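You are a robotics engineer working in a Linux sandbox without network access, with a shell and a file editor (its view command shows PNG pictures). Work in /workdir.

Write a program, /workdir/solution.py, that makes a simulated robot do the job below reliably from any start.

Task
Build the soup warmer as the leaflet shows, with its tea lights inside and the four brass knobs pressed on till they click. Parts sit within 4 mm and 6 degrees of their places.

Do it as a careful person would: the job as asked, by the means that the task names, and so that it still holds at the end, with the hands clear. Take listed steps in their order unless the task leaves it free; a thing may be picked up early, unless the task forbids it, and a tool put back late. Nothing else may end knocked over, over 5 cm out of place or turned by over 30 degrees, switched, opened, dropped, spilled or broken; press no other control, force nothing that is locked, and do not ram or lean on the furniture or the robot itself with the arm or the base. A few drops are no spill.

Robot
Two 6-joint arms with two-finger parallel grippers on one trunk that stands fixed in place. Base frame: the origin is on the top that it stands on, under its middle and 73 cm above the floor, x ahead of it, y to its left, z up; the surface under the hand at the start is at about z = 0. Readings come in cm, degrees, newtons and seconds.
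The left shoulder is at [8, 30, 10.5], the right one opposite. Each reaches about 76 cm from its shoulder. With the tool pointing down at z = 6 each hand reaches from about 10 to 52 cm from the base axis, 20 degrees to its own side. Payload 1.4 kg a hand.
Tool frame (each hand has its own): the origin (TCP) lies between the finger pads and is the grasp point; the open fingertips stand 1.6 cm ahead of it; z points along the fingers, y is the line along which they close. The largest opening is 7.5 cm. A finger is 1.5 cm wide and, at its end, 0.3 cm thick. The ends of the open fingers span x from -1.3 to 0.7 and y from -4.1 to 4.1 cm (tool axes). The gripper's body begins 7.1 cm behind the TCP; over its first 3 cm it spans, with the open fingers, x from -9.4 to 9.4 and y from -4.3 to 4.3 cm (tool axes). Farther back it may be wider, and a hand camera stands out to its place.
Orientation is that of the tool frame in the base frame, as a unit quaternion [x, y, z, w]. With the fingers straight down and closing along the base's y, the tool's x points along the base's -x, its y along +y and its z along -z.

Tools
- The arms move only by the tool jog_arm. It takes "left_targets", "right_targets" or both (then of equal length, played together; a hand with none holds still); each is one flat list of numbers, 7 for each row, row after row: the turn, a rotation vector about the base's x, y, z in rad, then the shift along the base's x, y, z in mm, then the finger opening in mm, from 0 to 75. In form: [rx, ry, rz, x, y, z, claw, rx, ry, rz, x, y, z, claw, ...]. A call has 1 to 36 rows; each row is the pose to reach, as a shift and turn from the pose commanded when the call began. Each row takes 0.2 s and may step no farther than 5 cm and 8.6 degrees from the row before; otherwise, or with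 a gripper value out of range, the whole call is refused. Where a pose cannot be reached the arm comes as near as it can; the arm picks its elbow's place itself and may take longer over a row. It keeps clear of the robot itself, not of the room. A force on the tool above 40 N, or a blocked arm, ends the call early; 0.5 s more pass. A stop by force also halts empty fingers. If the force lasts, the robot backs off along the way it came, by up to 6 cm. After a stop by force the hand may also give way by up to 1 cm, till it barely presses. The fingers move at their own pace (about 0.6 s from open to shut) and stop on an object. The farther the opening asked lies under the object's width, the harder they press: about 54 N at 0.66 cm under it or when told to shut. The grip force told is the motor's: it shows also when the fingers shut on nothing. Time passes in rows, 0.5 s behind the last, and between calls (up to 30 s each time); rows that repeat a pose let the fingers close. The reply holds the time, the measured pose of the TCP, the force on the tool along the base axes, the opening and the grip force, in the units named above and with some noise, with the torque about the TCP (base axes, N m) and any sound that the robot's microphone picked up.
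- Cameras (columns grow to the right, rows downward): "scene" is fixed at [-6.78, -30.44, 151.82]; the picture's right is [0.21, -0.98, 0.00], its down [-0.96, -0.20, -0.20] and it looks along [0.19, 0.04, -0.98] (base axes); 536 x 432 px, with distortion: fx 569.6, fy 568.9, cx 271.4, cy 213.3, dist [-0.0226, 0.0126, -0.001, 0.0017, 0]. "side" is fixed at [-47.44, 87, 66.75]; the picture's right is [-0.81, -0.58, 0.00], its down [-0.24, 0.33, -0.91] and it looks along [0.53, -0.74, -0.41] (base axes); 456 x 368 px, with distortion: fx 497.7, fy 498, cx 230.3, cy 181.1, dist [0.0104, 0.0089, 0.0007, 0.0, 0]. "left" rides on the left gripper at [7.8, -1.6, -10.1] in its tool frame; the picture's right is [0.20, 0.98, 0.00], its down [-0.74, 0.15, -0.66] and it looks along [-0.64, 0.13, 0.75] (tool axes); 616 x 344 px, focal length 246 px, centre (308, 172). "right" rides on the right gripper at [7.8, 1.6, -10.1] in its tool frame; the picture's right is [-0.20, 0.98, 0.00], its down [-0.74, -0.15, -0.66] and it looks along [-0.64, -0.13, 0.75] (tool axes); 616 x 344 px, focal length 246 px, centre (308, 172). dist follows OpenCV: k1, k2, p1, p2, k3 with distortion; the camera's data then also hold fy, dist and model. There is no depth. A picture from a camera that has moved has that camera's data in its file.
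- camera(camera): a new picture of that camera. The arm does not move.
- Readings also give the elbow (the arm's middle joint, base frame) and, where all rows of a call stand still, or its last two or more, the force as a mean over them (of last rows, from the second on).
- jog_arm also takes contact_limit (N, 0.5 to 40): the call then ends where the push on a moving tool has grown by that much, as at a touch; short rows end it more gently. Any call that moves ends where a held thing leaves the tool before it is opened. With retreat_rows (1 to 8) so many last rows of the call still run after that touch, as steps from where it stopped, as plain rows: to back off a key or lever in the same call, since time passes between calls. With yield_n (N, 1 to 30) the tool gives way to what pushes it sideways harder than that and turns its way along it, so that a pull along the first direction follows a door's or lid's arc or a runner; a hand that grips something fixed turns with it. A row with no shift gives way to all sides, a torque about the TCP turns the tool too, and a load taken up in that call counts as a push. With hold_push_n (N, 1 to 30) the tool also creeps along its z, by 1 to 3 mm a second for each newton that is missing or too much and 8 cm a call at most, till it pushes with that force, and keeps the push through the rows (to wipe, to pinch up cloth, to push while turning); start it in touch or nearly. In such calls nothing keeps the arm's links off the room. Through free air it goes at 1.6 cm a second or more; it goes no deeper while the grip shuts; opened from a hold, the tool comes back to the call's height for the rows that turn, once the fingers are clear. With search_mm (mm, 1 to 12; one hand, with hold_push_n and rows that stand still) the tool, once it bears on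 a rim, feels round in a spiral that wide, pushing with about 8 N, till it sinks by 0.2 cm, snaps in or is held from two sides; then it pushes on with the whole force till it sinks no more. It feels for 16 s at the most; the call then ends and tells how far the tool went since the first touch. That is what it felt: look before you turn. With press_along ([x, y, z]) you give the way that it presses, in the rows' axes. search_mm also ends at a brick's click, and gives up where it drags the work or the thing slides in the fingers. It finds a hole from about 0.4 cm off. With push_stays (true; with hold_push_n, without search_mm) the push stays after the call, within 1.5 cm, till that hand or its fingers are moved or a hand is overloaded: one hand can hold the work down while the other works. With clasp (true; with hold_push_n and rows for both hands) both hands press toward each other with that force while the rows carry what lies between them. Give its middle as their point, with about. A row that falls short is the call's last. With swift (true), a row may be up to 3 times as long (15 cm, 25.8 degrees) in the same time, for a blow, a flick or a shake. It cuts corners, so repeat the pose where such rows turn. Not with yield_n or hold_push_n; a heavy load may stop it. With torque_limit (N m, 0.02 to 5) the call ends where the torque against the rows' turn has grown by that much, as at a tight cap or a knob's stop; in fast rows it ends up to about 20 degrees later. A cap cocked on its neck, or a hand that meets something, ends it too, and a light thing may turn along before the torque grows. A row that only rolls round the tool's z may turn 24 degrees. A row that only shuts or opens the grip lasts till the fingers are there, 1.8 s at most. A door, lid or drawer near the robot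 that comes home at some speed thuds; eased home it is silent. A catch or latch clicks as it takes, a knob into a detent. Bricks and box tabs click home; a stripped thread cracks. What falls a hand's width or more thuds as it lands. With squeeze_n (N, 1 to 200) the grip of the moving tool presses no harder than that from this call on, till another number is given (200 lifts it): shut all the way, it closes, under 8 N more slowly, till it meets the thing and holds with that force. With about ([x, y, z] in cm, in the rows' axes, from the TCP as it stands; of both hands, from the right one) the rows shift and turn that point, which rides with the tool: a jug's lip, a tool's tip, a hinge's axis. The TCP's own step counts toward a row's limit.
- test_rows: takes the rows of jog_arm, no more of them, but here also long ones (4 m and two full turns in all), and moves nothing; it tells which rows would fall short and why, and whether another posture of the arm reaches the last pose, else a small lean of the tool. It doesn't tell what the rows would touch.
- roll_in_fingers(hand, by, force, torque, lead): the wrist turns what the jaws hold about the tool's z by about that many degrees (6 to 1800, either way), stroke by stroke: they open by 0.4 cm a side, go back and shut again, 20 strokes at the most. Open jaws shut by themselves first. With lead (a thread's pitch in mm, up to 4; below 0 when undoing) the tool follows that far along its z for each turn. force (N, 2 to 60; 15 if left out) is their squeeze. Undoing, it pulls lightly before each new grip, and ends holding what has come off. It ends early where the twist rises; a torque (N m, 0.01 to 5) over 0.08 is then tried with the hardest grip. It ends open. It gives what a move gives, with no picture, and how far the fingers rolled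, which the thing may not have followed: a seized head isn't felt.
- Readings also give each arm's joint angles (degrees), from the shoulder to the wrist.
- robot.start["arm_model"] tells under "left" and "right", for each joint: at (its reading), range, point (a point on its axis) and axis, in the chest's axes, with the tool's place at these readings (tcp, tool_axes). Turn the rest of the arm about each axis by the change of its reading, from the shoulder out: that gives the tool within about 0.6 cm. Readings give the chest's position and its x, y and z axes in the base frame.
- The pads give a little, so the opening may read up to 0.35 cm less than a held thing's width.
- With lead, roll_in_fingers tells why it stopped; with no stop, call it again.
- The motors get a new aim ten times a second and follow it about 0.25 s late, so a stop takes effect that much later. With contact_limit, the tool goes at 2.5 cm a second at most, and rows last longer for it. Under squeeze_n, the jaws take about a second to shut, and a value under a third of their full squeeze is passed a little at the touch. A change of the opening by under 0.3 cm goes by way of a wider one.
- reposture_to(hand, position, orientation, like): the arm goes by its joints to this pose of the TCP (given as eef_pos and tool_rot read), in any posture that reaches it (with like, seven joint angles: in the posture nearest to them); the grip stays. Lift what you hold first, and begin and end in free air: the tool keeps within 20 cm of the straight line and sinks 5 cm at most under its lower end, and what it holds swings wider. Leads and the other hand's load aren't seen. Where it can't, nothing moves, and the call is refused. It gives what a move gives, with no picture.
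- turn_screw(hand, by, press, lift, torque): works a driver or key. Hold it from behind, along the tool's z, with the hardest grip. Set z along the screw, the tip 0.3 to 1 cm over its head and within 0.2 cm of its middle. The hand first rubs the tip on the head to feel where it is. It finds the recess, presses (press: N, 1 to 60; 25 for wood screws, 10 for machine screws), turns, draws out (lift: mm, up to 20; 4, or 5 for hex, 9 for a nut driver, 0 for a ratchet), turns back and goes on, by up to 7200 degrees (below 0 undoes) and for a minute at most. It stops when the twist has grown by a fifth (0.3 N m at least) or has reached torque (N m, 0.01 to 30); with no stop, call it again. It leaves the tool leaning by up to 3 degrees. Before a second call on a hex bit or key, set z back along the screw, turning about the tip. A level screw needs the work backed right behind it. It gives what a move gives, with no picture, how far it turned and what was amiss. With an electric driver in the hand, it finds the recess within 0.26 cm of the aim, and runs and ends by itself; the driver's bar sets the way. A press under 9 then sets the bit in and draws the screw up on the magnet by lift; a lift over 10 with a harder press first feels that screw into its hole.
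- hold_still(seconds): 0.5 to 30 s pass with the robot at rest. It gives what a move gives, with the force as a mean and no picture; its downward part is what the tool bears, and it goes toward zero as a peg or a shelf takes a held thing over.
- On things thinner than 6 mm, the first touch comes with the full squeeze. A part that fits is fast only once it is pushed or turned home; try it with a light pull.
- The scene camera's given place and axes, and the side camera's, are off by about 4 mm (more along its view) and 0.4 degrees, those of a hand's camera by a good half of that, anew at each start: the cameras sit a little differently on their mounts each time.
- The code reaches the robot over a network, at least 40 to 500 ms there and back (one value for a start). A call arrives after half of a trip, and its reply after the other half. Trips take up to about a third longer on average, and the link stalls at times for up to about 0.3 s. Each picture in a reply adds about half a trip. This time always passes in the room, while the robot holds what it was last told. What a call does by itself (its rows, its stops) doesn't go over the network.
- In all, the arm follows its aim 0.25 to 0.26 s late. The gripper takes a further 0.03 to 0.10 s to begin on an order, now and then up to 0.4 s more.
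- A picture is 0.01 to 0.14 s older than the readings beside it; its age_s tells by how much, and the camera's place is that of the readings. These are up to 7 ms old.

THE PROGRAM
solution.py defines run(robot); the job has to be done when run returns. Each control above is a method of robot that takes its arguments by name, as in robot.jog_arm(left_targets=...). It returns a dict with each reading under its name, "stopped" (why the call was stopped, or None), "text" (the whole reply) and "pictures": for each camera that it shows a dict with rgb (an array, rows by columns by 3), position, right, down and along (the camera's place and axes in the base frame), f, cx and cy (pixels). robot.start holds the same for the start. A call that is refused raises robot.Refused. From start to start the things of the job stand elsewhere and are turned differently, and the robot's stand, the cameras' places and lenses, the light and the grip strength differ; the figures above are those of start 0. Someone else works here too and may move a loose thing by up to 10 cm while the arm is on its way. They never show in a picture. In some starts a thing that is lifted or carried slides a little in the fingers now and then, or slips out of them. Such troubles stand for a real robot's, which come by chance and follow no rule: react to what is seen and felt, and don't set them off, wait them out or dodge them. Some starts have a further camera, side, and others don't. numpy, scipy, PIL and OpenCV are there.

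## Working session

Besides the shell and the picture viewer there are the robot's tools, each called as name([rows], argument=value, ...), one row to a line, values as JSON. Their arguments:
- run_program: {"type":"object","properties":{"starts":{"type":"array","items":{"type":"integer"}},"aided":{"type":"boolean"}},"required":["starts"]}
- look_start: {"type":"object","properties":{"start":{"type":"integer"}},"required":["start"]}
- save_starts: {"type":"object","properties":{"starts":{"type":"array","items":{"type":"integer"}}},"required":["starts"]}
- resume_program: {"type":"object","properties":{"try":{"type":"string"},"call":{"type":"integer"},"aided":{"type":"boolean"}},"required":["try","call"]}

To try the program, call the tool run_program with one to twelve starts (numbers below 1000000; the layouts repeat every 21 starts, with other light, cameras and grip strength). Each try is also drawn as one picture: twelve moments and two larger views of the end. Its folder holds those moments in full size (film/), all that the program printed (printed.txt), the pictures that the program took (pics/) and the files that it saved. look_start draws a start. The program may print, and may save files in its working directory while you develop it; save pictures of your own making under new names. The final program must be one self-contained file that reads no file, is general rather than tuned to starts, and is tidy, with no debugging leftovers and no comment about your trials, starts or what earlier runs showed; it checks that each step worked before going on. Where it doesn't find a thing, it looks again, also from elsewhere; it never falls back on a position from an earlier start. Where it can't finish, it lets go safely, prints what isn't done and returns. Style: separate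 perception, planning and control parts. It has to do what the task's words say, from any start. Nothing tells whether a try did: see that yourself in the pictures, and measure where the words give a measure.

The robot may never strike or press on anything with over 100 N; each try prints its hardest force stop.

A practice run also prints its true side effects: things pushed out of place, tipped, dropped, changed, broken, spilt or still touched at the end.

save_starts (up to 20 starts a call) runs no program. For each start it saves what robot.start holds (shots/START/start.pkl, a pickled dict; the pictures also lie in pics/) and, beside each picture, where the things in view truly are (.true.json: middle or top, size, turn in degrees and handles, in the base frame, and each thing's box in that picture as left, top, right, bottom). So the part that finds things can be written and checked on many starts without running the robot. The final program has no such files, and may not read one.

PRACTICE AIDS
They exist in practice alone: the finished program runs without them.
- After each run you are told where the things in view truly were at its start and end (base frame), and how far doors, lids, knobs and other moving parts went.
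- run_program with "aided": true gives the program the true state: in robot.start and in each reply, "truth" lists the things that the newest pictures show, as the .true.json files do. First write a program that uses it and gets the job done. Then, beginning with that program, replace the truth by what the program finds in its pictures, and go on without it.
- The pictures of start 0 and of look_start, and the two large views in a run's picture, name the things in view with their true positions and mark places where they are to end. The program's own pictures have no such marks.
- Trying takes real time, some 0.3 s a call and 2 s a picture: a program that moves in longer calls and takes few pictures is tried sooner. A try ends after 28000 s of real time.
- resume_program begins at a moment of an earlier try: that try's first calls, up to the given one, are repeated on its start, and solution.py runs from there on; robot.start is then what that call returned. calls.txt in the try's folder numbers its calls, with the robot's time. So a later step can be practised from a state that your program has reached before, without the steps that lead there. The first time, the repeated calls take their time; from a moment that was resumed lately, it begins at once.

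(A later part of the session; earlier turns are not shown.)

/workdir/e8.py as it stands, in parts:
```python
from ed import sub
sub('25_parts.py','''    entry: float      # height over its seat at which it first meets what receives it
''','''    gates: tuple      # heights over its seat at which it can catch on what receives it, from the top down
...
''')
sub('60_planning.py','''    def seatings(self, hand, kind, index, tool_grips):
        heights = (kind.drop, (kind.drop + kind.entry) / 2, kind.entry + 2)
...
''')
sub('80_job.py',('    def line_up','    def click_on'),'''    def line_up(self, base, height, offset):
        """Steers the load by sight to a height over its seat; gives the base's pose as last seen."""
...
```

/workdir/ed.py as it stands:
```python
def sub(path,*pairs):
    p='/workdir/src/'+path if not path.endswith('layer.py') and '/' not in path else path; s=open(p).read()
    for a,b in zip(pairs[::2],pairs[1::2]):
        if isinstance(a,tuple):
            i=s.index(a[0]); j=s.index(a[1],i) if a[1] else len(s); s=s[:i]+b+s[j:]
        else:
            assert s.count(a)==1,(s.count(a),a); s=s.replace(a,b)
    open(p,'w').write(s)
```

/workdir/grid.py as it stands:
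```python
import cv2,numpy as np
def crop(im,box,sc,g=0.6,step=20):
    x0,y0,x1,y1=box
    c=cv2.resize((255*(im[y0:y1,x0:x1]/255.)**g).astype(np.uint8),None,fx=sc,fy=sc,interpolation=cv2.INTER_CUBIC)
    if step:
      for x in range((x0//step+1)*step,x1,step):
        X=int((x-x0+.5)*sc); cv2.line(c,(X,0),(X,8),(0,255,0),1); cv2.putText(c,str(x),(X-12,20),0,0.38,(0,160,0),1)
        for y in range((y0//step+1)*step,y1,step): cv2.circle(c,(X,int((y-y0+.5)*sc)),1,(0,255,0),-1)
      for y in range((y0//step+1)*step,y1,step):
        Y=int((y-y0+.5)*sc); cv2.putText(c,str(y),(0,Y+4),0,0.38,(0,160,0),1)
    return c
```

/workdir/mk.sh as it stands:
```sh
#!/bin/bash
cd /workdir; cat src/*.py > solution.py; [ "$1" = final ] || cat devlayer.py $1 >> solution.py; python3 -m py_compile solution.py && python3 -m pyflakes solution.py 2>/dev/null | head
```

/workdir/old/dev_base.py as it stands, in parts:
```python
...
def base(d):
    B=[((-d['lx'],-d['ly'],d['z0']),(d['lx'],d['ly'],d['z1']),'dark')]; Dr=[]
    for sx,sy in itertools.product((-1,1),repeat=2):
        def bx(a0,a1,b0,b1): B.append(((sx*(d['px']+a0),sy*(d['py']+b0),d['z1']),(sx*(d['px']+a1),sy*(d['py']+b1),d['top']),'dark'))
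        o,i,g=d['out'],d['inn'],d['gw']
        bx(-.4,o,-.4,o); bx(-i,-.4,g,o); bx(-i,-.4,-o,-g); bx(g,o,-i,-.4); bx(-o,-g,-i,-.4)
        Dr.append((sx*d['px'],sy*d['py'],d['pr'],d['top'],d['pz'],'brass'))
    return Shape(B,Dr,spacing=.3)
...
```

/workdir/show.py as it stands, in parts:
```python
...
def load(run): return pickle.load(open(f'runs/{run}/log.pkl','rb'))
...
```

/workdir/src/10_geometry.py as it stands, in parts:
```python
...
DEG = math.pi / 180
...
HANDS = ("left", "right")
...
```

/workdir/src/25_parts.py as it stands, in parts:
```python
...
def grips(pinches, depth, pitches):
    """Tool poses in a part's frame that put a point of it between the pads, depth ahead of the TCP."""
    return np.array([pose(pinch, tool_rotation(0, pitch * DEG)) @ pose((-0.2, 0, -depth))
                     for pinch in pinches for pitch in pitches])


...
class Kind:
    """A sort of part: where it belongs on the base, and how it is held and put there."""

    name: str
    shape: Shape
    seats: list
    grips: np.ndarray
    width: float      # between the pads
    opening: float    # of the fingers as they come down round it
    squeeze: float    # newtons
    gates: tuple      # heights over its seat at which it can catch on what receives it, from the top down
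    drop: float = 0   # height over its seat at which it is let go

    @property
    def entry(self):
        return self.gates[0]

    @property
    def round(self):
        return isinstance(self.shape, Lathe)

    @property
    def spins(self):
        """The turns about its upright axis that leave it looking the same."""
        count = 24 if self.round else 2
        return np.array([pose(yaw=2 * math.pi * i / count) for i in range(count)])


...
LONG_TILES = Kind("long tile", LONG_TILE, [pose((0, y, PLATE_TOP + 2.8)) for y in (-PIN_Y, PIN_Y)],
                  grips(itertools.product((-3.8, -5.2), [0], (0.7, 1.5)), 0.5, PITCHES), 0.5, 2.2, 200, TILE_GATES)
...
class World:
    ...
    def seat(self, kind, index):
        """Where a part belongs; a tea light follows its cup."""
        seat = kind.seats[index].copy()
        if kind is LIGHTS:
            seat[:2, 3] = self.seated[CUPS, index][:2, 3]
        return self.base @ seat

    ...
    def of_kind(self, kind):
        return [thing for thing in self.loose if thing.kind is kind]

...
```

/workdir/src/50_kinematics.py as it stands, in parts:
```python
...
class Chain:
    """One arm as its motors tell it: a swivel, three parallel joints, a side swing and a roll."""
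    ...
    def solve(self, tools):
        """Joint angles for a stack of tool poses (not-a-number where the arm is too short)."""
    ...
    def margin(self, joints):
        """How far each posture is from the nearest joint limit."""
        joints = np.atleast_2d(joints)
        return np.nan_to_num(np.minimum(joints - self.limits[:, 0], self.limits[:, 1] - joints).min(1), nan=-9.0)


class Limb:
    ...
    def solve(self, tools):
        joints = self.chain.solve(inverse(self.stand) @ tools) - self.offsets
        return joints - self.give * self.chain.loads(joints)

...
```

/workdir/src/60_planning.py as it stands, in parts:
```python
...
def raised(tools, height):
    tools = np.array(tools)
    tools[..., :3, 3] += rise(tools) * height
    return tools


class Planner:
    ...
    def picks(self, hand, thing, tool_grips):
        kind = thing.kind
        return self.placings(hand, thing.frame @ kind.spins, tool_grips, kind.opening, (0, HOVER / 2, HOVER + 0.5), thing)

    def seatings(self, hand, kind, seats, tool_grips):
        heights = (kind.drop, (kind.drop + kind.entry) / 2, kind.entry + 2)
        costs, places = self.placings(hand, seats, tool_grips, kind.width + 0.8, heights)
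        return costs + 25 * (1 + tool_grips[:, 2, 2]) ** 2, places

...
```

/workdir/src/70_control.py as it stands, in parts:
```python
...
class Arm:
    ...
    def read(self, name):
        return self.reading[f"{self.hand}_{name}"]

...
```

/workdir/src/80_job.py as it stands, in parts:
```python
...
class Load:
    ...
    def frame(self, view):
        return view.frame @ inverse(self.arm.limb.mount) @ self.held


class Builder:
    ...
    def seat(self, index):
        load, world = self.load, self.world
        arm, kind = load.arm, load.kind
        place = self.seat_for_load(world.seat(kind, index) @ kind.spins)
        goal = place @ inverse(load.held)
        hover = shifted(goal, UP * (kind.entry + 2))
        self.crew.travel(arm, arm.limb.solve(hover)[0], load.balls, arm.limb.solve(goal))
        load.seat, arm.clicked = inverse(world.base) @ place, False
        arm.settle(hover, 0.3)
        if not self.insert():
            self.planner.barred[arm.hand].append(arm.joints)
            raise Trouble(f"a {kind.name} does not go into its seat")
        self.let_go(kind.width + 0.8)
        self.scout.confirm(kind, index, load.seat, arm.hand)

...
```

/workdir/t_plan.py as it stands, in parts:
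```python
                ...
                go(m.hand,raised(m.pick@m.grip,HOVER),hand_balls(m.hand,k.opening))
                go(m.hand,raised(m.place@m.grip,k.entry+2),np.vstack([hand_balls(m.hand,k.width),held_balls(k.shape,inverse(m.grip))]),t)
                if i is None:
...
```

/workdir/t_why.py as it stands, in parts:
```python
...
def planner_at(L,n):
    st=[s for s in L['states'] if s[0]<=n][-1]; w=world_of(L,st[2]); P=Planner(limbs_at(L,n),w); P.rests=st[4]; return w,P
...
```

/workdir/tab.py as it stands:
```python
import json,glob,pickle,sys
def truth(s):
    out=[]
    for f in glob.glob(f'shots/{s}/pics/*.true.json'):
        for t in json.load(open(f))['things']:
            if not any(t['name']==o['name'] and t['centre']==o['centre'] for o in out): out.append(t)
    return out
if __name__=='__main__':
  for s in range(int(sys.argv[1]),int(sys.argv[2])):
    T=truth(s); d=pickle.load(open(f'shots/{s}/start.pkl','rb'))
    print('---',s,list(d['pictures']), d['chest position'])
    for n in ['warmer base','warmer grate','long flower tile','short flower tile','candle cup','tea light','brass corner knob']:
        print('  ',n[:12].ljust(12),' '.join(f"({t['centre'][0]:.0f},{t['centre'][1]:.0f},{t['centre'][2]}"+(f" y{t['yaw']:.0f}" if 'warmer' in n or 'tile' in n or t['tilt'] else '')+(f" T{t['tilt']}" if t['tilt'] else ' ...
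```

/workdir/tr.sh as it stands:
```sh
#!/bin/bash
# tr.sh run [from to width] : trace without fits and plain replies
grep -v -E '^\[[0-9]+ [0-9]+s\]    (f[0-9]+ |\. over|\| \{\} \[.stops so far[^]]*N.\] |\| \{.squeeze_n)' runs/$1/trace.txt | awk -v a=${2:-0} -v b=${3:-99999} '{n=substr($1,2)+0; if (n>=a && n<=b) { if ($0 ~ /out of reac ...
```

```bash
cd /workdir && cat > e9.py <<'EOF'
from ed import sub
sub('25_parts.py','''    @property
    def round(self):''','''    @property
    def hover(self):
        """The height over its seat to which it is carried."""
        return max(self.gates[0] + 1.1, self.gates[-1] + 2)

    @property
    def round(self):''')
sub('60_planning.py','kind.entry + 2)\n        costs, places','kind.hover)\n        costs, places')
sub('80_job.py','UP * (kind.entry + 2))','UP * kind.hover)')
EOF
python3 e9.py; sed -i 's/k.entry+2/k.hover/' t_plan.py; ./mk.sh; export OMP_NUM_THREADS=1; (python3 t_plan.py 0 10 > /tmp/p1.txt &  python3 t_plan.py 10 21 > /tmp/p2.txt; wait); cat /tmp/p1.txt /tmp/p2.txt | cut -c1-260
```

```text
0 15 | r-0 r5 r20/2.4 | r10 r-0 l20/2.8 | r-0 r5/2.5 | r10 r15 | r25 | r10 r10 r-30/3.5 r5>5(18,-6,T90)/4.9 l45>-35(12,-9,T10)/4.3 r10 50s
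1 15 | l5 l5 l-15/2.9 | l-0 l-0 l5 | l20/2.6 l30/3.9 | l15 l30 | l10 | r-13 l-0 r35/2.9 r40>-40(24,-9,T100)/7.3 r-30>50(21,9,T10)/3.9 l10 41s
2 15 | l-0 l5 l10 | l5 r5 l5 | r10 r15/2.7 | r10 r35/3.2 | l10 | l5 r10 l10 r-11 45s
3 15 | l-0 l5 l-0 | l-0 l5 l10 | l15 l25/2.9 | l15 l25 | l10 | l10 r20 r5>5(21,9,T0) l10 r50>50(21,9,T0)/3.7 l15 47s
4 15 | r-0 l10 l-0>-0(15,6,T0) r5 | l10 r17 l-2/2.4 | r5 r10/2.3 | r10 r15 | l25 | r5 r-8 r18/2.4 r-40>50(15,-6,T90)/7.0 l50>-30(15,3,T10)/4.2 l15 53s
5 15 | r5 r-0 r20/2.4 | r-0 r-0 r25/3.0 | r5 r10 | r10 r10 | r25 | r5 r10 r15 r-20/2.9 36s
6 15 | l10 l10 l15 | r24 l10 l10/2.4 | r5 r5 | r10 r10 | l15 | r5 r10 r10 r-10 44s
7 15 | r5 l10 r-0 | r-0 l10 l-11>10(18,6,T0)/2.6 r5 | r5 r5 | r10 r10 | r30 | r10 r10 r-5/2.8 ! r42>-40(18,6,T10)/7.7 r10 55s
8 15 | r5 r5 l5 | l5 l15/2.5 l20/2.8 | r5 r15/2.5 | r10 r20 | l20 | r-2 r-10 r-37/6.4 r-40>50(15,-3,T90)/8.7 l45/5.8 58s
9 15 | l5 r5 l5 | l5 l20/2.3 l-20>-15(15,-6,T0)/4.5 r5 | r10 r15/2.7 | r10 r30/2.5 | l15 | l10 r5 r-15 r-40>50(15,-3,T90)/7.8 l50/5.1 50s
10 15 | l-0 l-0 l-0 | l5 l20/2.7 l-5/2.7 | l20/2.7 r25/3.1 | l15 l30 | l10 | l5 l10 l10 l10 40s
11 15 | l-4 r-0 l10 | l5 l10 l20>-10(12,9,T0)/2.7 r10 | r5 r10 | r10 r20 | l15 | r5 r10 r10 ! r-35>-35(12,-9,T0)/4.2 l15 57s
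12 15 | l-0 l15 l-5 | l-0 l-0 l-0 | l20/2.7 r25/2.8 | l15 l30 | l10 | l5 l10 l10 l15 45s
13 15 | r-0 r5 r10 | r-0 r15/2.4 l-14>15(18,-9,T0)/2.7 r5 | r5 r10/2.3 | r10 r15 | r25 | r10 r10 r25 r7 40s
14 15 | l-0 l5 l6/2.6 | l-0 l5 l-0 | l15/2.6 l25/3.5 | l15 l25 | l10 | l5 l10 r35/3.2 r15>-0(12,9,T90)/6.1 l-30>50(18,9,T10)/4.6 l10 51s
15 15 | l-0 l-0 l15 | l-0 l5 l5 | r10 r20/2.9 | r15 l20 | l10 | r10 r15 l34 r29>-5(15,3,T0) l10 48s
16 15 | l-0 l-0 l-0 | l-0 l-0 l6/2.7 | l15/2.4 r25/2.8 | l15 r20 | l5 | l5 l10 l10 l10 44s
17 15 | r5 r10 l10 | r5 l10 l-5>-5(18,-6,T0)/2.7 r5 | r5 r10/2.4 | r10 r20 | l25 | r5 r10 r25 r45>-35(18,-6,T100)/10.9 r38>-45(24,-30,T10)/6.8 r20 51s
18 15 | l-0 l-0 l-20>-20(12,-9,T0)/3.2 l10 | l-0 l-0 l5 | l20/2.3 l30/3.1 | l15 r20 | l5 | l10 l5 l5 r25 42s
19 15 | r5 l5 l10 | l5 l10 l10 | r10 r15/2.5 | r10 l35/5.1 | l15 | r10 r10 r25 r30/2.7 40s
20 15 | r-0 r5 l20/2.7 | r10 r10/2.3 r20/2.8 | r5 r10 | r10 r10 | r25 | r5 r10 r10 r-15>-0(15,-3,T90)/5.9 r50>-30(15,-3,T10)/4.5 r10 39s
```

run_program(starts=[1,14], aided=true)

```text
start 1: the program ran to its end; ended at 1131 s after 757 calls; force stops 0; side effects: none; picture: runs/021_start1/film.png
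truly, at the start (base frame, cm): warmer base middle [38.4, 20.1, 4.8], turned -90.0 degrees; candle cup middle [5.6, 59.8, 0.9], turned 49.0 degrees; tea light middle [12.4, 46.4, 0.9], turned 116.0 degrees; candle cup middle [14.5, 24.9, 0.9], turned -168.0 degrees; tea light middle [16.9, 67.9, 0.9], turned -2.0 degrees; candle cup middle [20.7, 49.3, 1.8], turned 124.0 degrees; tea light middle [18.7, 17.2, 0.9], turned 103.0 degrees; long flower tile middle [44.2, -10.5, 3.7], turned -90.0 degrees; long flower tile middle [38.8, -10.5, 3.7], turned -90.0 degrees; short flower tile middle [33.0, -3.7, 3.7], turned -90.0 degrees; short flower tile middle [33.0, -17.3, 3.7], turned -90.0 degrees; warmer grate middle [39.0, 50.5, 2.4], turned -90.0 degrees; brass corner knob middle [44.1, 6.5, 0.9], turned -151.0 degrees; brass corner knob middle [57.9, -10.9, 0.9], turned -133.0 degrees; brass corner knob middle [7.9, -0.2, 0.9], turned 60.0 degrees; brass corner knob middle [32.2, -25.5, 1.3], turned 128.0 degrees
truly, at the end (base frame, cm): warmer base middle [38.4, 20.1, 4.8], turned -90.0 degrees; candle cup middle [38.4, 14.1, 2.7], turned -75.0 degrees; tea light middle [38.3, 26.1, 3.1], turned -16.0 degrees; candle cup middle [38.4, 26.0, 2.7], turned 75.0 degrees; tea light middle [38.4, 14.1, 3.1], turned -110.0 degrees; candle cup middle [38.3, 20.0, 2.7], turned 49.0 degrees; tea light middle [38.3, 20.0, 3.1], turned 117.0 degrees; long flower tile middle [43.9, 20.2, 4.6], turned -90.0 degrees; long flower tile middle [32.9, 20.2, 4.6], turned -90.0 degrees; short flower tile middle [38.3, 10.1, 4.6], turned 0.0 degrees; short flower tile middle [38.3, 30.1, 4.6], turned 0.0 degrees; warmer grate middle [38.3, 20.0, 8.1], turned -90.0 degrees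; brass corner knob middle [43.9, 30.1, 9.4], turned -1.0 degrees; brass corner knob middle [32.9, 10.1, 9.4], turned -88.0 degrees; brass corner knob middle [32.9, 30.1, 9.4], turned 149.0 degrees; brass corner knob middle [43.9, 10.1, 9.4], turned -108.0 degrees
seated 15 calls 757 time 1131.0 cpu 202 |

start 14: the program ran to its end; ended at 536 s after 374 calls; force stops 0; side effects: none; picture: runs/021_start14/film.png
truly, at the start (base frame, cm): warmer base middle [36.1, 22.7, 4.8], turned -92.0 degrees; candle cup middle [27.3, 64.8, 1.7], turned -84.0 degrees; tea light middle [21.5, 63.0, 1.8], turned -90.0 degrees; candle cup middle [28.2, 50.5, 1.8], turned -90.0 degrees; tea light middle [7.1, 48.7, 0.9], turned -43.0 degrees; candle cup middle [24.0, 41.2, 1.8], turned -7.0 degrees; tea light middle [17.0, 24.0, 0.9], turned -82.0 degrees; long flower tile middle [42.9, -9.4, 3.7], turned -92.0 degrees; long flower tile middle [37.5, -9.2, 3.7], turned -92.0 degrees; short flower tile middle [31.9, -2.3, 3.7], turned -92.0 degrees; short flower tile middle [31.5, -15.9, 3.7], turned -92.0 degrees; warmer grate middle [39.0, 50.5, 2.4], turned -90.0 degrees; brass corner knob middle [35.4, 4.2, 1.8], turned 75.0 degrees; brass corner knob middle [22.3, 12.8, 0.9], turned -130.0 degrees; brass corner knob middle [29.6, -24.9, 1.1], turned 1.0 degrees; brass corner knob middle [22.2, -31.1, 0.9], turned -123.0 degrees
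truly, at the end (base frame, cm): warmer base middle [36.1, 22.7, 4.8], turned -92.0 degrees; candle cup middle [36.3, 28.6, 2.7], turned -150.0 degrees; tea light middle [35.9, 16.5, 3.1], turned -176.0 degrees; candle cup middle [35.9, 16.6, 2.7], turned -167.0 degrees; tea light middle [36.2, 22.6, 3.1], turned -164.0 degrees; candle cup middle [36.2, 22.6, 2.7], turned -41.0 degrees; tea light middle [36.3, 28.6, 3.1], turned -68.0 degrees; long flower tile middle [42.9, -9.4, 3.7], turned -92.0 degrees; long flower tile middle [30.6, 23.0, 4.6], turned -92.0 degrees; short flower tile middle [31.9, -2.3, 3.7], turned -92.0 degrees; short flower tile middle [31.5, -15.9, 3.7], turned -92.0 degrees; warmer grate middle [39.0, 50.5, 2.4], turned -90.0 degrees; brass corner knob middle [35.4, 4.2, 1.8], turned 75.0 degrees; brass corner knob middle [22.3, 12.8, 0.9], turned -130.0 degrees; brass corner knob middle [29.6, -24.9, 1.1], turned 1.0 degrees; brass corner knob middle [22.2, -31.1, 0.9], turned -123.0 degrees
Not done, because a long tile lies where it cannot be gripped. Still to be fitted: 1 x long tile, 2 x short tile, 1 x grate, 4 x knob.
seated 7 calls 374 time 535.7 cpu 92 | 330 a long tile lies where it cannot be gripped | 337 a long tile lies where it cannot be gripped | 344 a long tile lies where it cannot be gripped | 351 a long tile lies where it cannot be gripped | 358 a long tile lies where it cannot be
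```

```bash
cd /workdir; ./tr.sh 021_start14 270 336 170; cat t_why.py
```

```text
[272] -> truth [37.5, -9.2, 3.7] y-92.0 T0 long tile[42.7 -8.5 3.7]T0 long tile[37.8 -8.5 3.7]T0l-0.06
[272] pick left long tile[37.8 -8.5 3.7]T0l c2.7 ->1 [30.3 23.5 4.6]T0 pitch15
[282] seat 1
[296] . in [0.4 0.8 67.5 -0.3 0. 0.2] 7.0 6.76
[305] . in [0.7 0.4 50.9 0. 0. 0.1] 5.3 5.1
[308] . in [0.7 0.3 36.5 0.1 0. 0.1] 3.8 3.65
[310] . in [1. 0.6 -0.6 -0.2 0.1 -0.2] -0.15 -0.04
[312] confirm long tile 1 left
[316] -> truth [30.6, 23.0, 4.6] y-92.0 T0 SEATED
[316] examine long tile[42.7 -8.5 3.7]T0 right
[324] -> truth [42.9, -9.4, 3.7] y-92.0 T0 long tile[43. -8.6 3.7]T1r-0.16
[324] examine long tile[43. -8.6 3.7]T1r right
[330] -> truth [42.9, -9.4, 3.7] y-92.0 T0 long tile[43.1 -8.7 3.7]T1r-0.11
[330] TROUBLE a long tile lies where it cannot be gripped
[330] recover
[331] examine long tile[43.1 -8.7 3.7]T1r right
exec(open('t_where.py').read())
def planner_at(L,n):
    st=[s for s in L['states'] if s[0]<=n][-1]; w=world_of(L,st[2]); P=Planner(limbs_at(L,n),w); P.rests=st[4]; return w,P
def why(P,hand,t,G,heights=(0,HOVER/2,HOVER+.5)):
    tools=((t.frame@t.kind.spins)[None]@G[:,None]).reshape(-1,4,4); l=P.limbs[hand]; ok=~((abs(tools[:,2,1])>.55)|(tools[:,2,2]>-.4)); b=hand_balls(hand,t.kind.opening)
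    m=np.min([l.chain.margin(l.solve(raised(tools,h))) for h in heights],0); ok&=m>1*DEG; idx=np.flatnonzero(ok); R=[]
    if not len(idx): print(hand,'no reach'); return
    for h in heights:
        q=l.solve(raised(tools[idx],h)); c,r=body_balls(l,q,b); R.append((P.self_clearance(hand,q,c,r),P.clearance(hand,q,b,t)))
    R=np.min(R,0)
    for i in np.argsort(-R[1])[:5]: print(hand,'margin',round(m[idx[i]]/DEG),'self',R[0,i].round(2),'all',R[1,i].round(2),(l.solve(tools[idx[i]])[0]/DEG).round(0),'grip',idx[i]//len(t.kind.spins))
if sys.argv[0].endswith('t_why.py'):
    L=load('016_start9'); w,P=planner_at(L,417); t=w.of_kind(LIGHTS)[0]; print(t.frame[:3,3],t.frame[:3,2], P.limbs['left'].chain.limits/DEG)
    for h in HANDS: why(P,h,t,LIGHTS.grips)
    print('wide'); G=grips([(0,0,.5)],1.1,range(-60,66,5))
    for h in HANDS: why(P,h,t,G)
    L=load('016_start14'); w,P=planner_at(L,200); t=Thing(LIGHTS,pose((2.4,40.9,.8))); why(P,'left',t,LIGHTS.grips)
```

```bash
cd /workdir && cat > t_why2.py <<'EOF'
exec(open('t_why.py').read().split("if sys.argv")[0])
L=load('021_start14'); w,P=planner_at(L,324); t=w.of_kind(LONG_TILES)[0]; k=LONG_TILES
print(t.frame[:3,3], w.base[:3,3], P.limbs['left'].chain.limits/DEG)
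for h in HANDS:
    c,_=P.picks(h,t,k.grips); s,_=P.seatings(h,k,w.seat(k,0)@k.spins,k.grips)
    print(h,'pick\n',c.reshape(4,-1).round(1),'\nseat\n',s.reshape(4,-1).round(1))
    l=P.limbs[h]
    for nm,fr,hs in(('pick',t.frame,(0,4)),('seat',w.seat(k,0),(0,k.hover))):
      for hh in hs:
        tools=((fr@k.spins)[None]@k.grips[:,None]); m=np.array([l.chain.margin(l.solve(raised(tools[:,j],hh))) for j in (0,1)]).max(0); print(nm,hh,(m.reshape(4,-1)[2]/DEG).round(0))
EOF
OMP_NUM_THREADS=1 python3 t_why2.py; sed -n 1,110p src/50_kinematics.py
```

```text
[43.04 -8.6   3.7 ] [35.97 23.42  0.  ] [[-148.  173.]
 [ -88.  118.]
 [   2.  175.]
 [ -88.   88.]
 [   2.  178.]
 [-118.  118.]]
left pick
 [[inf inf inf inf inf inf inf inf inf 0.6 0.6 0.7 0.9 1.1]
 [inf inf inf inf inf inf inf inf inf 0.6 0.5 0.6 0.8 1. ]
 [inf inf inf inf inf inf inf inf 0.7 0.5 0.5 0.9 inf inf]
 [inf inf inf inf inf inf inf inf 0.9 0.5 0.5 0.8 inf inf]] 
seat
 [[0.7 0.6 0.6 0.6 0.7 0.7 0.7 0.8 1.  inf inf inf inf inf]
 [0.7 0.6 0.7 0.7 inf inf inf inf inf inf inf inf inf inf]
 [0.7 0.6 0.6 0.6 0.7 0.7 0.7 0.9 inf inf inf inf inf inf]
 [0.7 0.6 0.7 0.8 inf inf inf inf inf inf inf inf inf inf]]
pick 0 [ -13.  -14. -516. -516. -516. -516. -516.   11.   20.   28.   34.   41.   48.   51.]
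pick 4 [ -13. -516. -516. -516. -516. -516. -516. -516.    8.   17.   25.   32.   39.   46.]
seat 0 [27. 25. 23. 23. 23. 23. 23. 23. 22. 21. 20. 17. 13. 10.]
seat 8.8 [11.  9.  7.  5.  3.  4.  3.  3.  2.  2.  0. -1. -3. -5.]
right pick
 [[inf inf inf 0.7 0.5 0.4 0.3 0.4 0.4 0.5 0.6 0.8 1.  1.1]
 [inf inf inf 0.8 0.5 0.3 0.3 0.3 0.4 0.4 0.6 0.7 0.9 1. ]
 [inf inf 0.9 0.5 0.4 0.3 0.3 0.3 0.4 0.5 0.6 0.7 0.9 1.1]
 [inf inf inf 0.6 0.4 0.3 0.3 0.3 0.4 0.4 0.6 0.7 0.9 1. ]] 
seat
 [[inf inf inf inf inf inf inf inf inf inf inf inf inf inf]
 [inf inf inf inf inf inf inf inf inf inf inf inf inf inf]
 [inf inf inf inf inf inf inf inf inf inf inf inf inf inf]
 [inf inf inf inf inf inf inf inf inf inf inf inf inf inf]]
pick 0 [ 4.  8. 12. 15. 19. 22. 25. 28. 30. 33. 35. 37. 40. 42.]
pick 4 [ 1. -0.  3.  7. 10. 13. 16. 19. 22. 24. 27. 29. 31. 33.]
seat 0 [-516. -516. -516. -516. -516. -516. -516. -516. -516. -516. -516. -516.   37.   50.]
seat 8.8 [-516. -516. -516. -516. -516. -516. -516. -516. -516. -516. -516. -516. -516. -516.]
# =====================================================================================
# THE ROBOT'S BUILD: kinematics, the hand's shape and the correction of the readings
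# =====================================================================================

MOUNTS = {"left": pose([7.81, -1.62, -9.98], turn(np.radians([-34.39, -27.98, 74.65]))),
          "right": pose([7.81, 1.62, -10.14], turn(np.radians([-29.5, -36.28, 96.78])))}
FINGER_TIP = np.array([(0.95, 0, 1.3), (0.5, 0, 1.6), (-0.4, 0, 1.45), (-1.7, 0, -0.45), (-3.0, 0, -2.2), (1.2, 0, -1.9),
                       (0.95, 0.25, 1.3), (0.5, 0.25, 1.6), (-0.4, 0.25, 1.45), (-3.0, 0.75, -2.2), (1.2, 0.7, -1.9)])
FINGER_ROOT = np.array([(-3.0, 0, -2.2), (1.2, 0, -1.9), (-3.0, 0.75, -2.2), (1.2, 0.7, -1.9), (1.0, 2.45, -5.3),
                        (-4.5, 2.4, -5.3), (1.0, 2.45, -7.0), (1.0, 0, -7.0), (-9.0, 0, -6.6), (-9.0, 2.4, -6.6)])
LINK_RADII = [5.0, 4.4, 3.8, 3.8, 4.0, 4.8, 4.5, 4.0, 3.5, 3.5, 3.5, 4.0, 3.8, 4.2]


def hand_view(picture, hand, opening):
    """A view from a hand's camera with the fingers and the gripper's body masked."""
    view = View(picture)
    told, view.frame = view.frame, MOUNTS[hand]
    for side, part in itertools.product((-1, 1), (FINGER_TIP, FINGER_ROOT)):
        view.cover((part + (0, opening / 2, 0)) * (1, side, 1), 5)
    view.cover(np.array([(x, y * 6.0, z) for x in (1.2, -9) for y in (-1, 1) for z in (-6.3, -7.5)]), 5)
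    view.frame = told
    return view


class Fingers:
    """The edges of the two fingers that the hand's own camera sees, in the tool's frame."""

    CORNERS = np.array([(-4.3, 0, -3.77), (-0.73, 0, 1.4), (0.5, 0, 1.54), (0.68, 0.21, 1.45), (0.87, 0.6, -1.56),
                        (1.01, 1.55, -4.2)])
    OUTWARD, COUNTS = [(0, -1, 0), (0, -1, 0), (1, 0, 1), (0, 1, 0), (0, 1, 0)], [24, 5, 2, 10, 16]

    def __init__(self, opening):
        corners = self.CORNERS + (0, opening / 2, 0)
        points = np.vstack([np.linspace(a, b, 2 * count + 1)[1::2] for a, b, count in zip(corners, corners[1:], self.COUNTS)])
        ways = [np.repeat(way, self.COUNTS, 0) for way in (unit(np.diff(corners, axis=0)), self.OUTWARD)]
        self.edges = [np.vstack([half, half * (1, -1, 1)]) for half in (points, *ways)]

    def outline(self, eye, pixel_angle):
        return (*self.edges, np.full(len(self.edges[0]), "dark"))


def fit_fingers(views, hand, opening):
    """Where the fingers appear if the camera sits as drawn; the views are merged to brighten the background."""
    view = copy.copy(views[0])
    view.colours = np.percentile([each.colours for each in views], 75, axis=0).astype(np.float32)
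    view.frame, view.covered, view.cues = MOUNTS[hand], np.zeros_like(view.covered), {}
    return fit(Fingers(opening), pose(), [view], [0.25] * 6, 12)


def hand_balls(hand, opening):
    """Balls (x, y, z, radius) in the tool's frame that fill the fingers, the gripper and its camera."""
    balls = []
    for i, share in enumerate(np.linspace(0, 1, 11) ** 1.5):
        radius = 0.15 + share
        back, front = -0.75 - 7.6 * share + radius, 0.75 + 0.3 * share - radius
        for x in np.linspace(back, front, 2 if i % 2 else 3 + i // 4):
            balls += [(x, side * (opening / 2 + radius), 1.4 - 7.2 * share, radius) for side in (-1, 1)]
    balls += [(x, y, -8.0, 1.6) for x in (-7.8, -5.2, -2.6, 0) for y in (-3.2, -1.1, 1.1, 3.2)]
    balls += [(-4.4, 0, z, 3.6) for z in (-11.5, -14, -16.6)]
    side = np.sign(MOUNTS[hand][1, 3])
    return np.array(balls + [(x, side * x / 5, -11, 1.3) for x in (1.5, 3.5, 5.5)] + [(8.6, side * 1.7, -10.9, 2.1)])


def held_balls(shape, held):
    """Balls that fill a part held at that pose in the tool's frame."""
    radius = min(shape.high - shape.low) / 2
    spans = [np.linspace(low + radius, high - radius, 1 + math.ceil((high - low - 2 * radius - 0.01) / 1.5))
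             for low, high in zip(shape.low, shape.high)]
    points = np.array(list(itertools.product(*spans)))
    points = points[shape.distance(points) < 0]
    return np.c_[carry(held, points), np.full(len(points), radius)]


def link_centres(places):
    """Centres of the balls along the upper arm (the first six), the forearm and the wrist's motors."""
    shoulder, elbow, wrist, hub = places.transpose(1, 0, 2)
    hinge = unit(np.cross(elbow - shoulder, wrist - elbow))
    bend = elbow + 0.06 * (wrist - elbow) + 0.23 * np.cross(wrist - elbow, hinge)
    centres = [*np.linspace(shoulder, elbow, 6), *np.linspace(bend, wrist, 6), (wrist + hub) / 2]
    return np.stack(centres + [hub + 5.5 * unit(np.cross(hub - wrist, hinge))], 1)


def body_balls(limb, joints, balls):
    """Centres and radii of all the balls of an arm, the hand's first."""
    tools, places = limb.forward(joints)
    hand = balls[:, :3] @ tools[:, :3, :3].transpose(0, 2, 1) + tools[:, None, :3, 3]
    return np.concatenate([hand, link_centres(places)], 1), np.r_[balls[:, 3], LINK_RADII]


class Chain:
    """One arm as its motors tell it: a swivel, three parallel joints, a side swing and a roll."""

    JOINTS = [0, 1, 3, 4, 5, 6]
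    SQUARE = np.radians([0, 0, 90, 90, 90, 0])

    def __init__(self, model, chest):
        self.limits = np.radians(model["range"])[self.JOINTS]
        points, axes = np.array(model["point"])[self.JOINTS] + chest, unit(np.array(model["axis"])[self.JOINTS])
        tool = pose(np.array(model["tcp"]) + chest, Rotation.from_matrix(np.array(model["tool_axes"]).T).as_matrix())
        for i, change in enumerate(self.SQUARE - np.radians(model["at"])[self.JOINTS]):
            move = pose(points[i], turn(axes[i] * change)) @ pose(-points[i])
            points[i + 1:], axes[i + 1:], tool = carry(move, points[i + 1:]), axes[i + 1:] @ move[:3, :3].T, move @ tool
        self.signs = np.sign([axes[0, 2], axes[1, 1], axes[2, 1], axes[3, 1], axes[4, 0], axes[5, 2]])
        self.foot = np.array([points[0, 0], points[0, 1], 0.0])
        hub = np.array([points[5, 0], points[5, 1], points[4, 2]])
        self.links = np.diff([self.foot, points[1], points[2], points[3], hub], axis=0) * (1, 0, 1)
        self.down = tool_rotation(0, 0)
        self.hub = self.down.T @ (hub - tool[:3, 3])

    def _frames(self, joints):
```

```bash
cd /workdir && cat devworld.py; cat > t_lay.py <<'EOF'
exec(open('dev.py').read()); exec(open('devworld.py').read())
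from tab import truth
for s in range(21):
    st=pickle.load(open(f'shots/{s}/start.pkl','rb')); T=truth(s)
    g=lambda n:[(t['centre'][:2],t['yaw']) for t in T if t['name']==n]
    print(s,g('warmer base'),g('long flower tile')[:1],g('warmer grate'),Chain(st['arm_model']['left'],np.array([0,0,10.5])).foot.round(1), st['chest position'])
EOF
python3 t_lay.py
```

```text
KIND_OF={'candle cup':CUPS,'tea light':LIGHTS,'long flower tile':LONG_TILES,'short flower tile':SHORT_TILES,'warmer grate':GRATES,'brass corner knob':KNOBS}
def true_world(T,limbs,w=None):
    w=w or World([l.chain.foot for l in limbs.values()]); get=lambda n:[t for t in T if t['name']==n]
    b=get('warmer base')[0]; w.base=pose(b['centre'][:2]+[0],yaw=b['yaw']*DEG)
    g=get('warmer grate')[0]; tl=sorted(get('long flower tile'),key=lambda t:t['centre'][0])[0]
    rack=pose(tl['centre'],yaw=tl['yaw']*DEG)
    w.boards=[pose([t['centre'][0]-6,t['centre'][1],0],yaw=t['yaw']*DEG) for t in (g,tl)]
    w.middle=(w.boards[0][:3,3]+w.boards[1][:3,3])/2
    w.fixtures+=[(LEAFLET,pose([g['centre'][0]+9.5,(g['centre'][1]+tl['centre'][1])/2,0],LEAFLET_LEAN)),(CLIPS,rack)]
    for t in T:
        if t['name'] not in KIND_OF: continue
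        k=KIND_OF[t['name']]; c=np.array(t['centre'],float); F=pose(c,yaw=t['yaw']*DEG)
        if k.round:
            c[2]-=.05+.1*(k is LIGHTS); d=t['yaw']*DEG
            if 0<t['tilt']<60:
                B=min(w.boards,key=lambda B:apart(B,F)); l=carry(inverse(B),c); i=abs(l[:2]).argmax(); v=B[:3,i]*np.sign(l[i]); d=math.atan2(v[1],v[0])
            F=pose(c,turn([0,t['tilt']*DEG,0]),yaw=d)
        w.loose.append(Thing(k,F))
    return w
0 [([34.6, -21.0], 117.0)] [([44.2, -50.5], -90.0)] [([39.0, 10.5], -90.0)] [ 6. 30.  0.] [-0.0, -0.02, 10.52]
1 [([38.4, 20.1], -90.0)] [([44.2, -10.5], -90.0)] [([39.0, 50.5], -90.0)] [ 6. 30.  0.] [-0.0, -0.0, 10.51]
2 [([32.3, 2.2], -87.0)] [([44.2, -30.5], -90.0)] [([39.0, 30.5], -90.0)] [ 6. 30.  0.] [0.03, -0.02, 10.52]
3 [([36.7, 21.1], -74.0)] [([42.5, -9.3], -91.0)] [([39.0, 50.5], -90.0)] [ 6. 30.  0.] [-0.0, -0.01, 10.49]
4 [([33.0, -10.0], -90.0)] [([44.2, -40.5], -90.0)] [([39.0, 20.5], -90.0)] [ 6. 30.  0.] [-0.0, -0.02, 10.49]
5 [([32.6, -21.6], 6.0)] [([42.8, -50.2], -93.0)] [([39.0, 10.5], -90.0)] [ 6. 30.  0.] [-0.02, 0.0, 10.5]
6 [([24.7, -10.5], -168.0)] [([44.2, -40.5], -90.0)] [([38.2, 19.8], -91.0)] [ 6. 30.  0.] [0.0, -0.01, 10.49]
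7 [([28.6, -13.9], -82.0)] [([39.2, -45.5], -90.0)] [([34.0, 15.5], -90.0)] [ 6. 30.  0.] [-0.01, 0.01, 10.5]
8 [([34.3, -5.4], -89.0)] [([39.2, -35.5], -90.0)] [([34.0, 25.5], -90.0)] [ 6. 30.  0.] [0.01, 0.01, 10.51]
9 [([33.5, -0.3], -88.0)] [([44.2, -30.5], -90.0)] [([39.0, 30.5], -90.0)] [ 6. 30.  0.] [-0.0, -0.0, 10.5]
10 [([33.0, 20.0], -90.0)] [([41.2, -12.6], -93.0)] [([39.0, 50.5], -90.0)] [ 6. 30.  0.] [0.01, 0.01, 10.5]
11 [([30.0, -5.0], -94.0)] [([44.2, -35.5], -90.0)] [([38.5, 29.3], -90.0)] [ 6. 30.  0.] [-0.0, -0.01, 10.51]
12 [([35.1, 17.7], -93.0)] [([43.9, -10.4], -89.0)] [([39.0, 50.5], -90.0)] [ 6. 30.  0.] [-0.0, -0.0, 10.5]
13 [([35.6, -20.9], -100.0)] [([44.2, -50.5], -90.0)] [([39.0, 10.5], -90.0)] [ 6. 30.  0.] [0.0, 0.01, 10.51]
14 [([36.1, 22.7], -92.0)] [([42.9, -9.4], -92.0)] [([39.0, 50.5], -90.0)] [ 6. 30.  0.] [-0.0, -0.01, 10.5]
15 [([31.7, 7.9], -87.0)] [([44.2, -20.5], -90.0)] [([37.6, 38.8], -89.0)] [ 6. 30.  0.] [-0.01, -0.0, 10.5]
16 [([26.7, 19.9], -73.0)] [([43.0, -10.5], -89.0)] [([39.0, 50.5], -90.0)] [ 6. 30.  0.] [-0.01, -0.0, 10.49]
17 [([36.4, -8.7], -101.0)] [([44.2, -40.5], -90.0)] [([39.0, 20.5], -90.0)] [ 6. 30.  0.] [0.01, -0.0, 10.48]
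18 [([30.0, 13.7], 174.0)] [([44.2, -10.5], -90.0)] [([39.0, 50.5], -90.0)] [ 6. 30.  0.] [0.02, -0.0, 10.51]
19 [([35.7, 1.3], 74.0)] [([43.0, -29.9], -92.0)] [([39.0, 30.5], -90.0)] [ 6. 30.  0.] [0.01, 0.01, 10.49]
20 [([29.2, -21.2], 157.0)] [([44.2, -50.5], -90.0)] [([39.0, 10.5], -90.0)] [ 6. 30.  0.] [-0.01, -0.0, 10.5]
```

```bash
cd /workdir && grep -h "cal left" runs/01[678]*/trace.txt runs/02*/trace.txt | sed -E 's/^[^c]*cal//; s/ +/ /g' | cut -c1-100 | head -30; sed -n 110,227p src/50_kinematics.py
```

```text
 left 6 rms 0.6 [ 0.03 -0.15 -0.24 1. -0.3 2.28] [ 0.06 0.06 -0.03] [ 1.33 0.15 -0.06]
 left 6 rms 0.45 [-0.48 0.15 -0.1 -0.65 -1.22 0.53] [0.14 0.08 0.03] [-0.79 -0.45 0.11]
 left 4 rms 0.54 [-0.82 -0.41 -0.77 -4.47 -3.97 -1.63] [-0. -0.04 0.03] [-1.06 0.16 0.02]
 left 6 rms 0.4 [-0.2 -0.95 0.29 -0.59 -1.87 1.74] [-0.37 0.04 0.52] [-0.12 -0.56 -0.42]
 left 6 rms 0.42 [-0.23 -0.28 0.45 -0.63 0.37 2.06] [-0.2 0.17 0.17] [-0.1 0.69 0.07]
 left 6 rms 0.75 [-0.25 -0.3 -0.15 -2.78 -0.45 0.5 ] [-0.02 -0.02 -0.14] [-1.68 0.87 0.15]
 left 6 rms 0.48 [ 0.3 -0.46 -0.18 -3.16 1.18 -0.89] [-0.01 0.22 -0.03] [-1.44 0.35 -0.03]
 left 6 rms 0.68 [-0.31 -0.14 -0.08 0.4 -1.42 5.73] [-0.1 -0.06 0.14] [ 0.24 -0.02 0. ]
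 left 6 rms 0.67 [ 0.37 -0.17 0.5 -2.91 1.94 -1.18] [-0.04 0.09 -0.07] [-0.86 -0.69 0.26]
 left 6 rms 0.64 [ 0.57 -0.15 0.17 1.15 2.51 -1. ] [-0.03 -0.08 0.1 ] [ 0.76 -0.92 -0.04]
 left 6 rms 0.63 [0.16 0.09 0.55 3.33 1.66 0.32] [ 0.34 -0.18 -0.25] [1.17 0.24 0.22]
 left 6 rms 0.51 [-0. -0.33 -0.13 -3.5 1.48 0.67] [-0.45 -0.02 0.49] [-0.57 -0.04 0.05]
 left 6 rms 0.56 [ 0.49 -0.59 -0.3 -0.83 1.54 0.34] [-0. -0.04 -0.06] [-0.26 -0.66 -0.25]
 left 6 rms 0.4 [ 0.2 -0.23 0.08 0.89 -0.26 2.13] [ 0.06 0.11 -0.11] [ 1.45 0.11 -0.05]
 left 6 rms 0.53 [-0.31 -0.33 0.53 -0.66 0.38 1.88] [-0.2 0.18 0.12] [-0.07 0.61 0.05]
    def _frames(self, joints):
        angles = (np.atleast_2d(joints) - self.SQUARE) * self.signs
        swivel, pitches = axis_turns(2, angles[:, 0]), np.cumsum(angles[:, 1:4], axis=1)
        frames = [swivel] + [swivel @ axis_turns(1, pitches[:, i]) for i in range(3)]
        places = self.foot + np.cumsum([frame @ link for frame, link in zip(frames, self.links)], axis=0)
        tools = np.tile(np.eye(4), (len(angles), 1, 1))
        tools[:, :3, :3] = frames[3] @ axis_turns(0, angles[:, 4]) @ axis_turns(2, angles[:, 5]) @ self.down
        tools[:, :3, 3] = places[3] - tools[:, :3, :3] @ self.hub
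        return tools, places, frames[3]

    def forward(self, joints):
        """Tool poses, and the places of shoulder, elbow, wrist and hub, for rows of joint angles."""
        tools, places, _ = self._frames(joints)
        return tools, places.transpose(1, 0, 2)

    def loads(self, joints):
        """Gravity's torque (N m) on each joint."""
        tools, places, wrist = self._frames(joints)
        centres = [(places[0] + places[1]) / 2, (places[1] + places[2]) / 2, places[3], tools[:, :3] @ (-4, 0, -11, 1)]
        torques = np.zeros((len(tools), 6))
        for i, axis in enumerate((1, 1, 1, 0)):
            moment = sum(weight * (centre - places[i]) for weight, centre in zip((14, 10, 4.5, 10)[i:], centres[i:]))
            torques[:, i + 1] = (np.cross(UP, moment) * wrist[:, :, axis]).sum(1) / 100
        return torques * self.signs

    def solve(self, tools):
        """Joint angles for a stack of tool poses (not-a-number where the arm is too short)."""
        tools = np.reshape(tools, (-1, 4, 4))
        hub = tools[:, :3, 3] + tools[:, :3, :3] @ self.hub - self.foot
        swivel = np.arctan2(hub[:, 1], hub[:, 0])
        rest = axis_turns(2, -swivel) @ tools[:, :3, :3] @ self.down.T
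        swing, total = -np.arcsin(np.clip(rest[:, 1, 2], -1, 1)), np.arctan2(rest[:, 0, 2], rest[:, 2, 2])
        roll = np.arctan2(rest[:, 1, 0], rest[:, 1, 1])
        riser, upper, fore, drop = self.links[:, 2] + 1j * self.links[:, 0]
        wrist = hub[:, 2] + 1j * np.hypot(hub[:, 0], hub[:, 1]) - riser - drop * np.exp(1j * total)
        cosine = (abs(wrist) ** 2 - abs(upper) ** 2 - abs(fore) ** 2) / (2 * abs(upper) * abs(fore))
        elbow = np.arccos(np.where(abs(cosine) < 1, cosine, np.nan)) - np.angle(fore / upper)
        shoulder = np.angle(wrist) - np.angle(upper + fore * np.exp(1j * elbow))
        return np.c_[swivel, shoulder, elbow, total - shoulder - elbow, swing, roll] * self.signs + self.SQUARE

    def margin(self, joints):
        """How far each posture is from the nearest joint limit."""
        joints = np.atleast_2d(joints)
        return np.nan_to_num(np.minimum(joints - self.limits[:, 0], self.limits[:, 1] - joints).min(1), nan=-9.0)


class Limb:
    """One arm as it truly is: the chain with corrections learnt from its camera's sightings of base and fingers.

    The corrections are the joints' offsets, their give under load, the camera's seat and the foot's place.
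    """

    PRIOR = np.r_[np.radians([0] * 6 + [0, 0.07, 0.05, 0.5, 0.6, 0]), np.zeros(10), -0.6 * DEG]
    SPREAD = np.r_[np.radians([1, 1, 1.5, 2.5, 1.5, 2, 0.01, 0.05, 0.05, 0.2, 0.2, 0.01]),
                   [0.2] * 3, [0.3 * DEG] * 3, [1.5, 1.0, 0.4], [0.4 * DEG] * 2]
    JITTER = np.diag(np.r_[[0.04] * 3, [0.1 * DEG] * 3] ** 2)

    def __init__(self, hand, chain):
        self.hand, self.chain, self.sightings, self.fingers = hand, chain, [], None
        self.adopt(np.zeros(len(self.PRIOR)))

    def adopt(self, values):
        self.values, self.offsets, self.give = values, values[:6], values[6:12]
        self.mount = nudged(MOUNTS[self.hand], values[12:18])
        self.stand = pose(self.chain.foot + values[18:21], turn(np.r_[values[21:], 0])) @ pose(-self.chain.foot)

    def forward(self, joints):
        tools, places = self.chain.forward(joints + self.offsets + self.give * self.chain.loads(joints))
        return self.stand @ tools, carry(self.stand, places)

    def tool(self, joints):
        return self.forward(joints)[0][0]

    def solve(self, tools):
        joints = self.chain.solve(inverse(self.stand) @ tools) - self.offsets
        return joints - self.give * self.chain.loads(joints)

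    def weighed(self, camera, found):
        """A fit that was made with the camera taken to be at that pose: what it saw, and how much that counts."""
        scatter = np.linalg.inv(found.information + np.eye(6) * 1e-3) * 4 + self.JITTER
        return inverse(camera) @ found.frame, np.linalg.cholesky(np.linalg.inv(scatter)).T

    def note_base(self, joints, camera, found):
        self.sightings.append((joints, *self.weighed(camera, found)))

    def note_fingers(self, found):
        self.fingers = self.weighed(MOUNTS[self.hand], found)

    def misfits(self, base):
        errors = [self.fingers[1] @ gap(pose(), self.mount @ self.fingers[0])] if self.fingers else []
        if self.sightings:
            joints, seen, weights = map(np.array, zip(*self.sightings))
            errors += [weight @ gap(base, frame) for weight, frame in zip(weights, self.forward(joints)[0] @ self.mount @ seen)]
        return np.ravel(errors)


def calibrate(limbs, base):
    """Fits the arms' corrections and the base's place on the table to all sightings; gives that place."""
    spread = np.r_[np.tile(Limb.SPREAD, len(limbs)), 0.4, 0.4, 2 * DEG]
    values = prior = np.r_[np.tile(Limb.PRIOR, len(limbs)), base[:2, 3], yaw_of(base)]

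    def misfits(trial):
        for limb, share in zip(limbs, np.split(trial[:-3], len(limbs))):
            limb.adopt(share)
        return np.concatenate([limb.misfits(pose((*trial[-3:-1], 0), yaw=trial[-1])) for limb in limbs])

    for _ in range(3):
        errors = misfits(values)
        slopes = np.transpose([misfits(values + step * 0.01) - errors for step in np.diag(spread)]) / 0.01
        step, drift = np.zeros(len(values)), (values - prior) / spread
        for scale in (100, 10, 4, 3):
            weighted = slopes.T / (1 + ((errors + slopes @ step) / scale) ** 2)
            step = -np.linalg.solve(weighted @ slopes + np.eye(len(values)), weighted @ errors + drift)
        values = values + step * spread
    misfits(values)
    return pose((*values[-3:-1], 0), yaw=values[-1])
```

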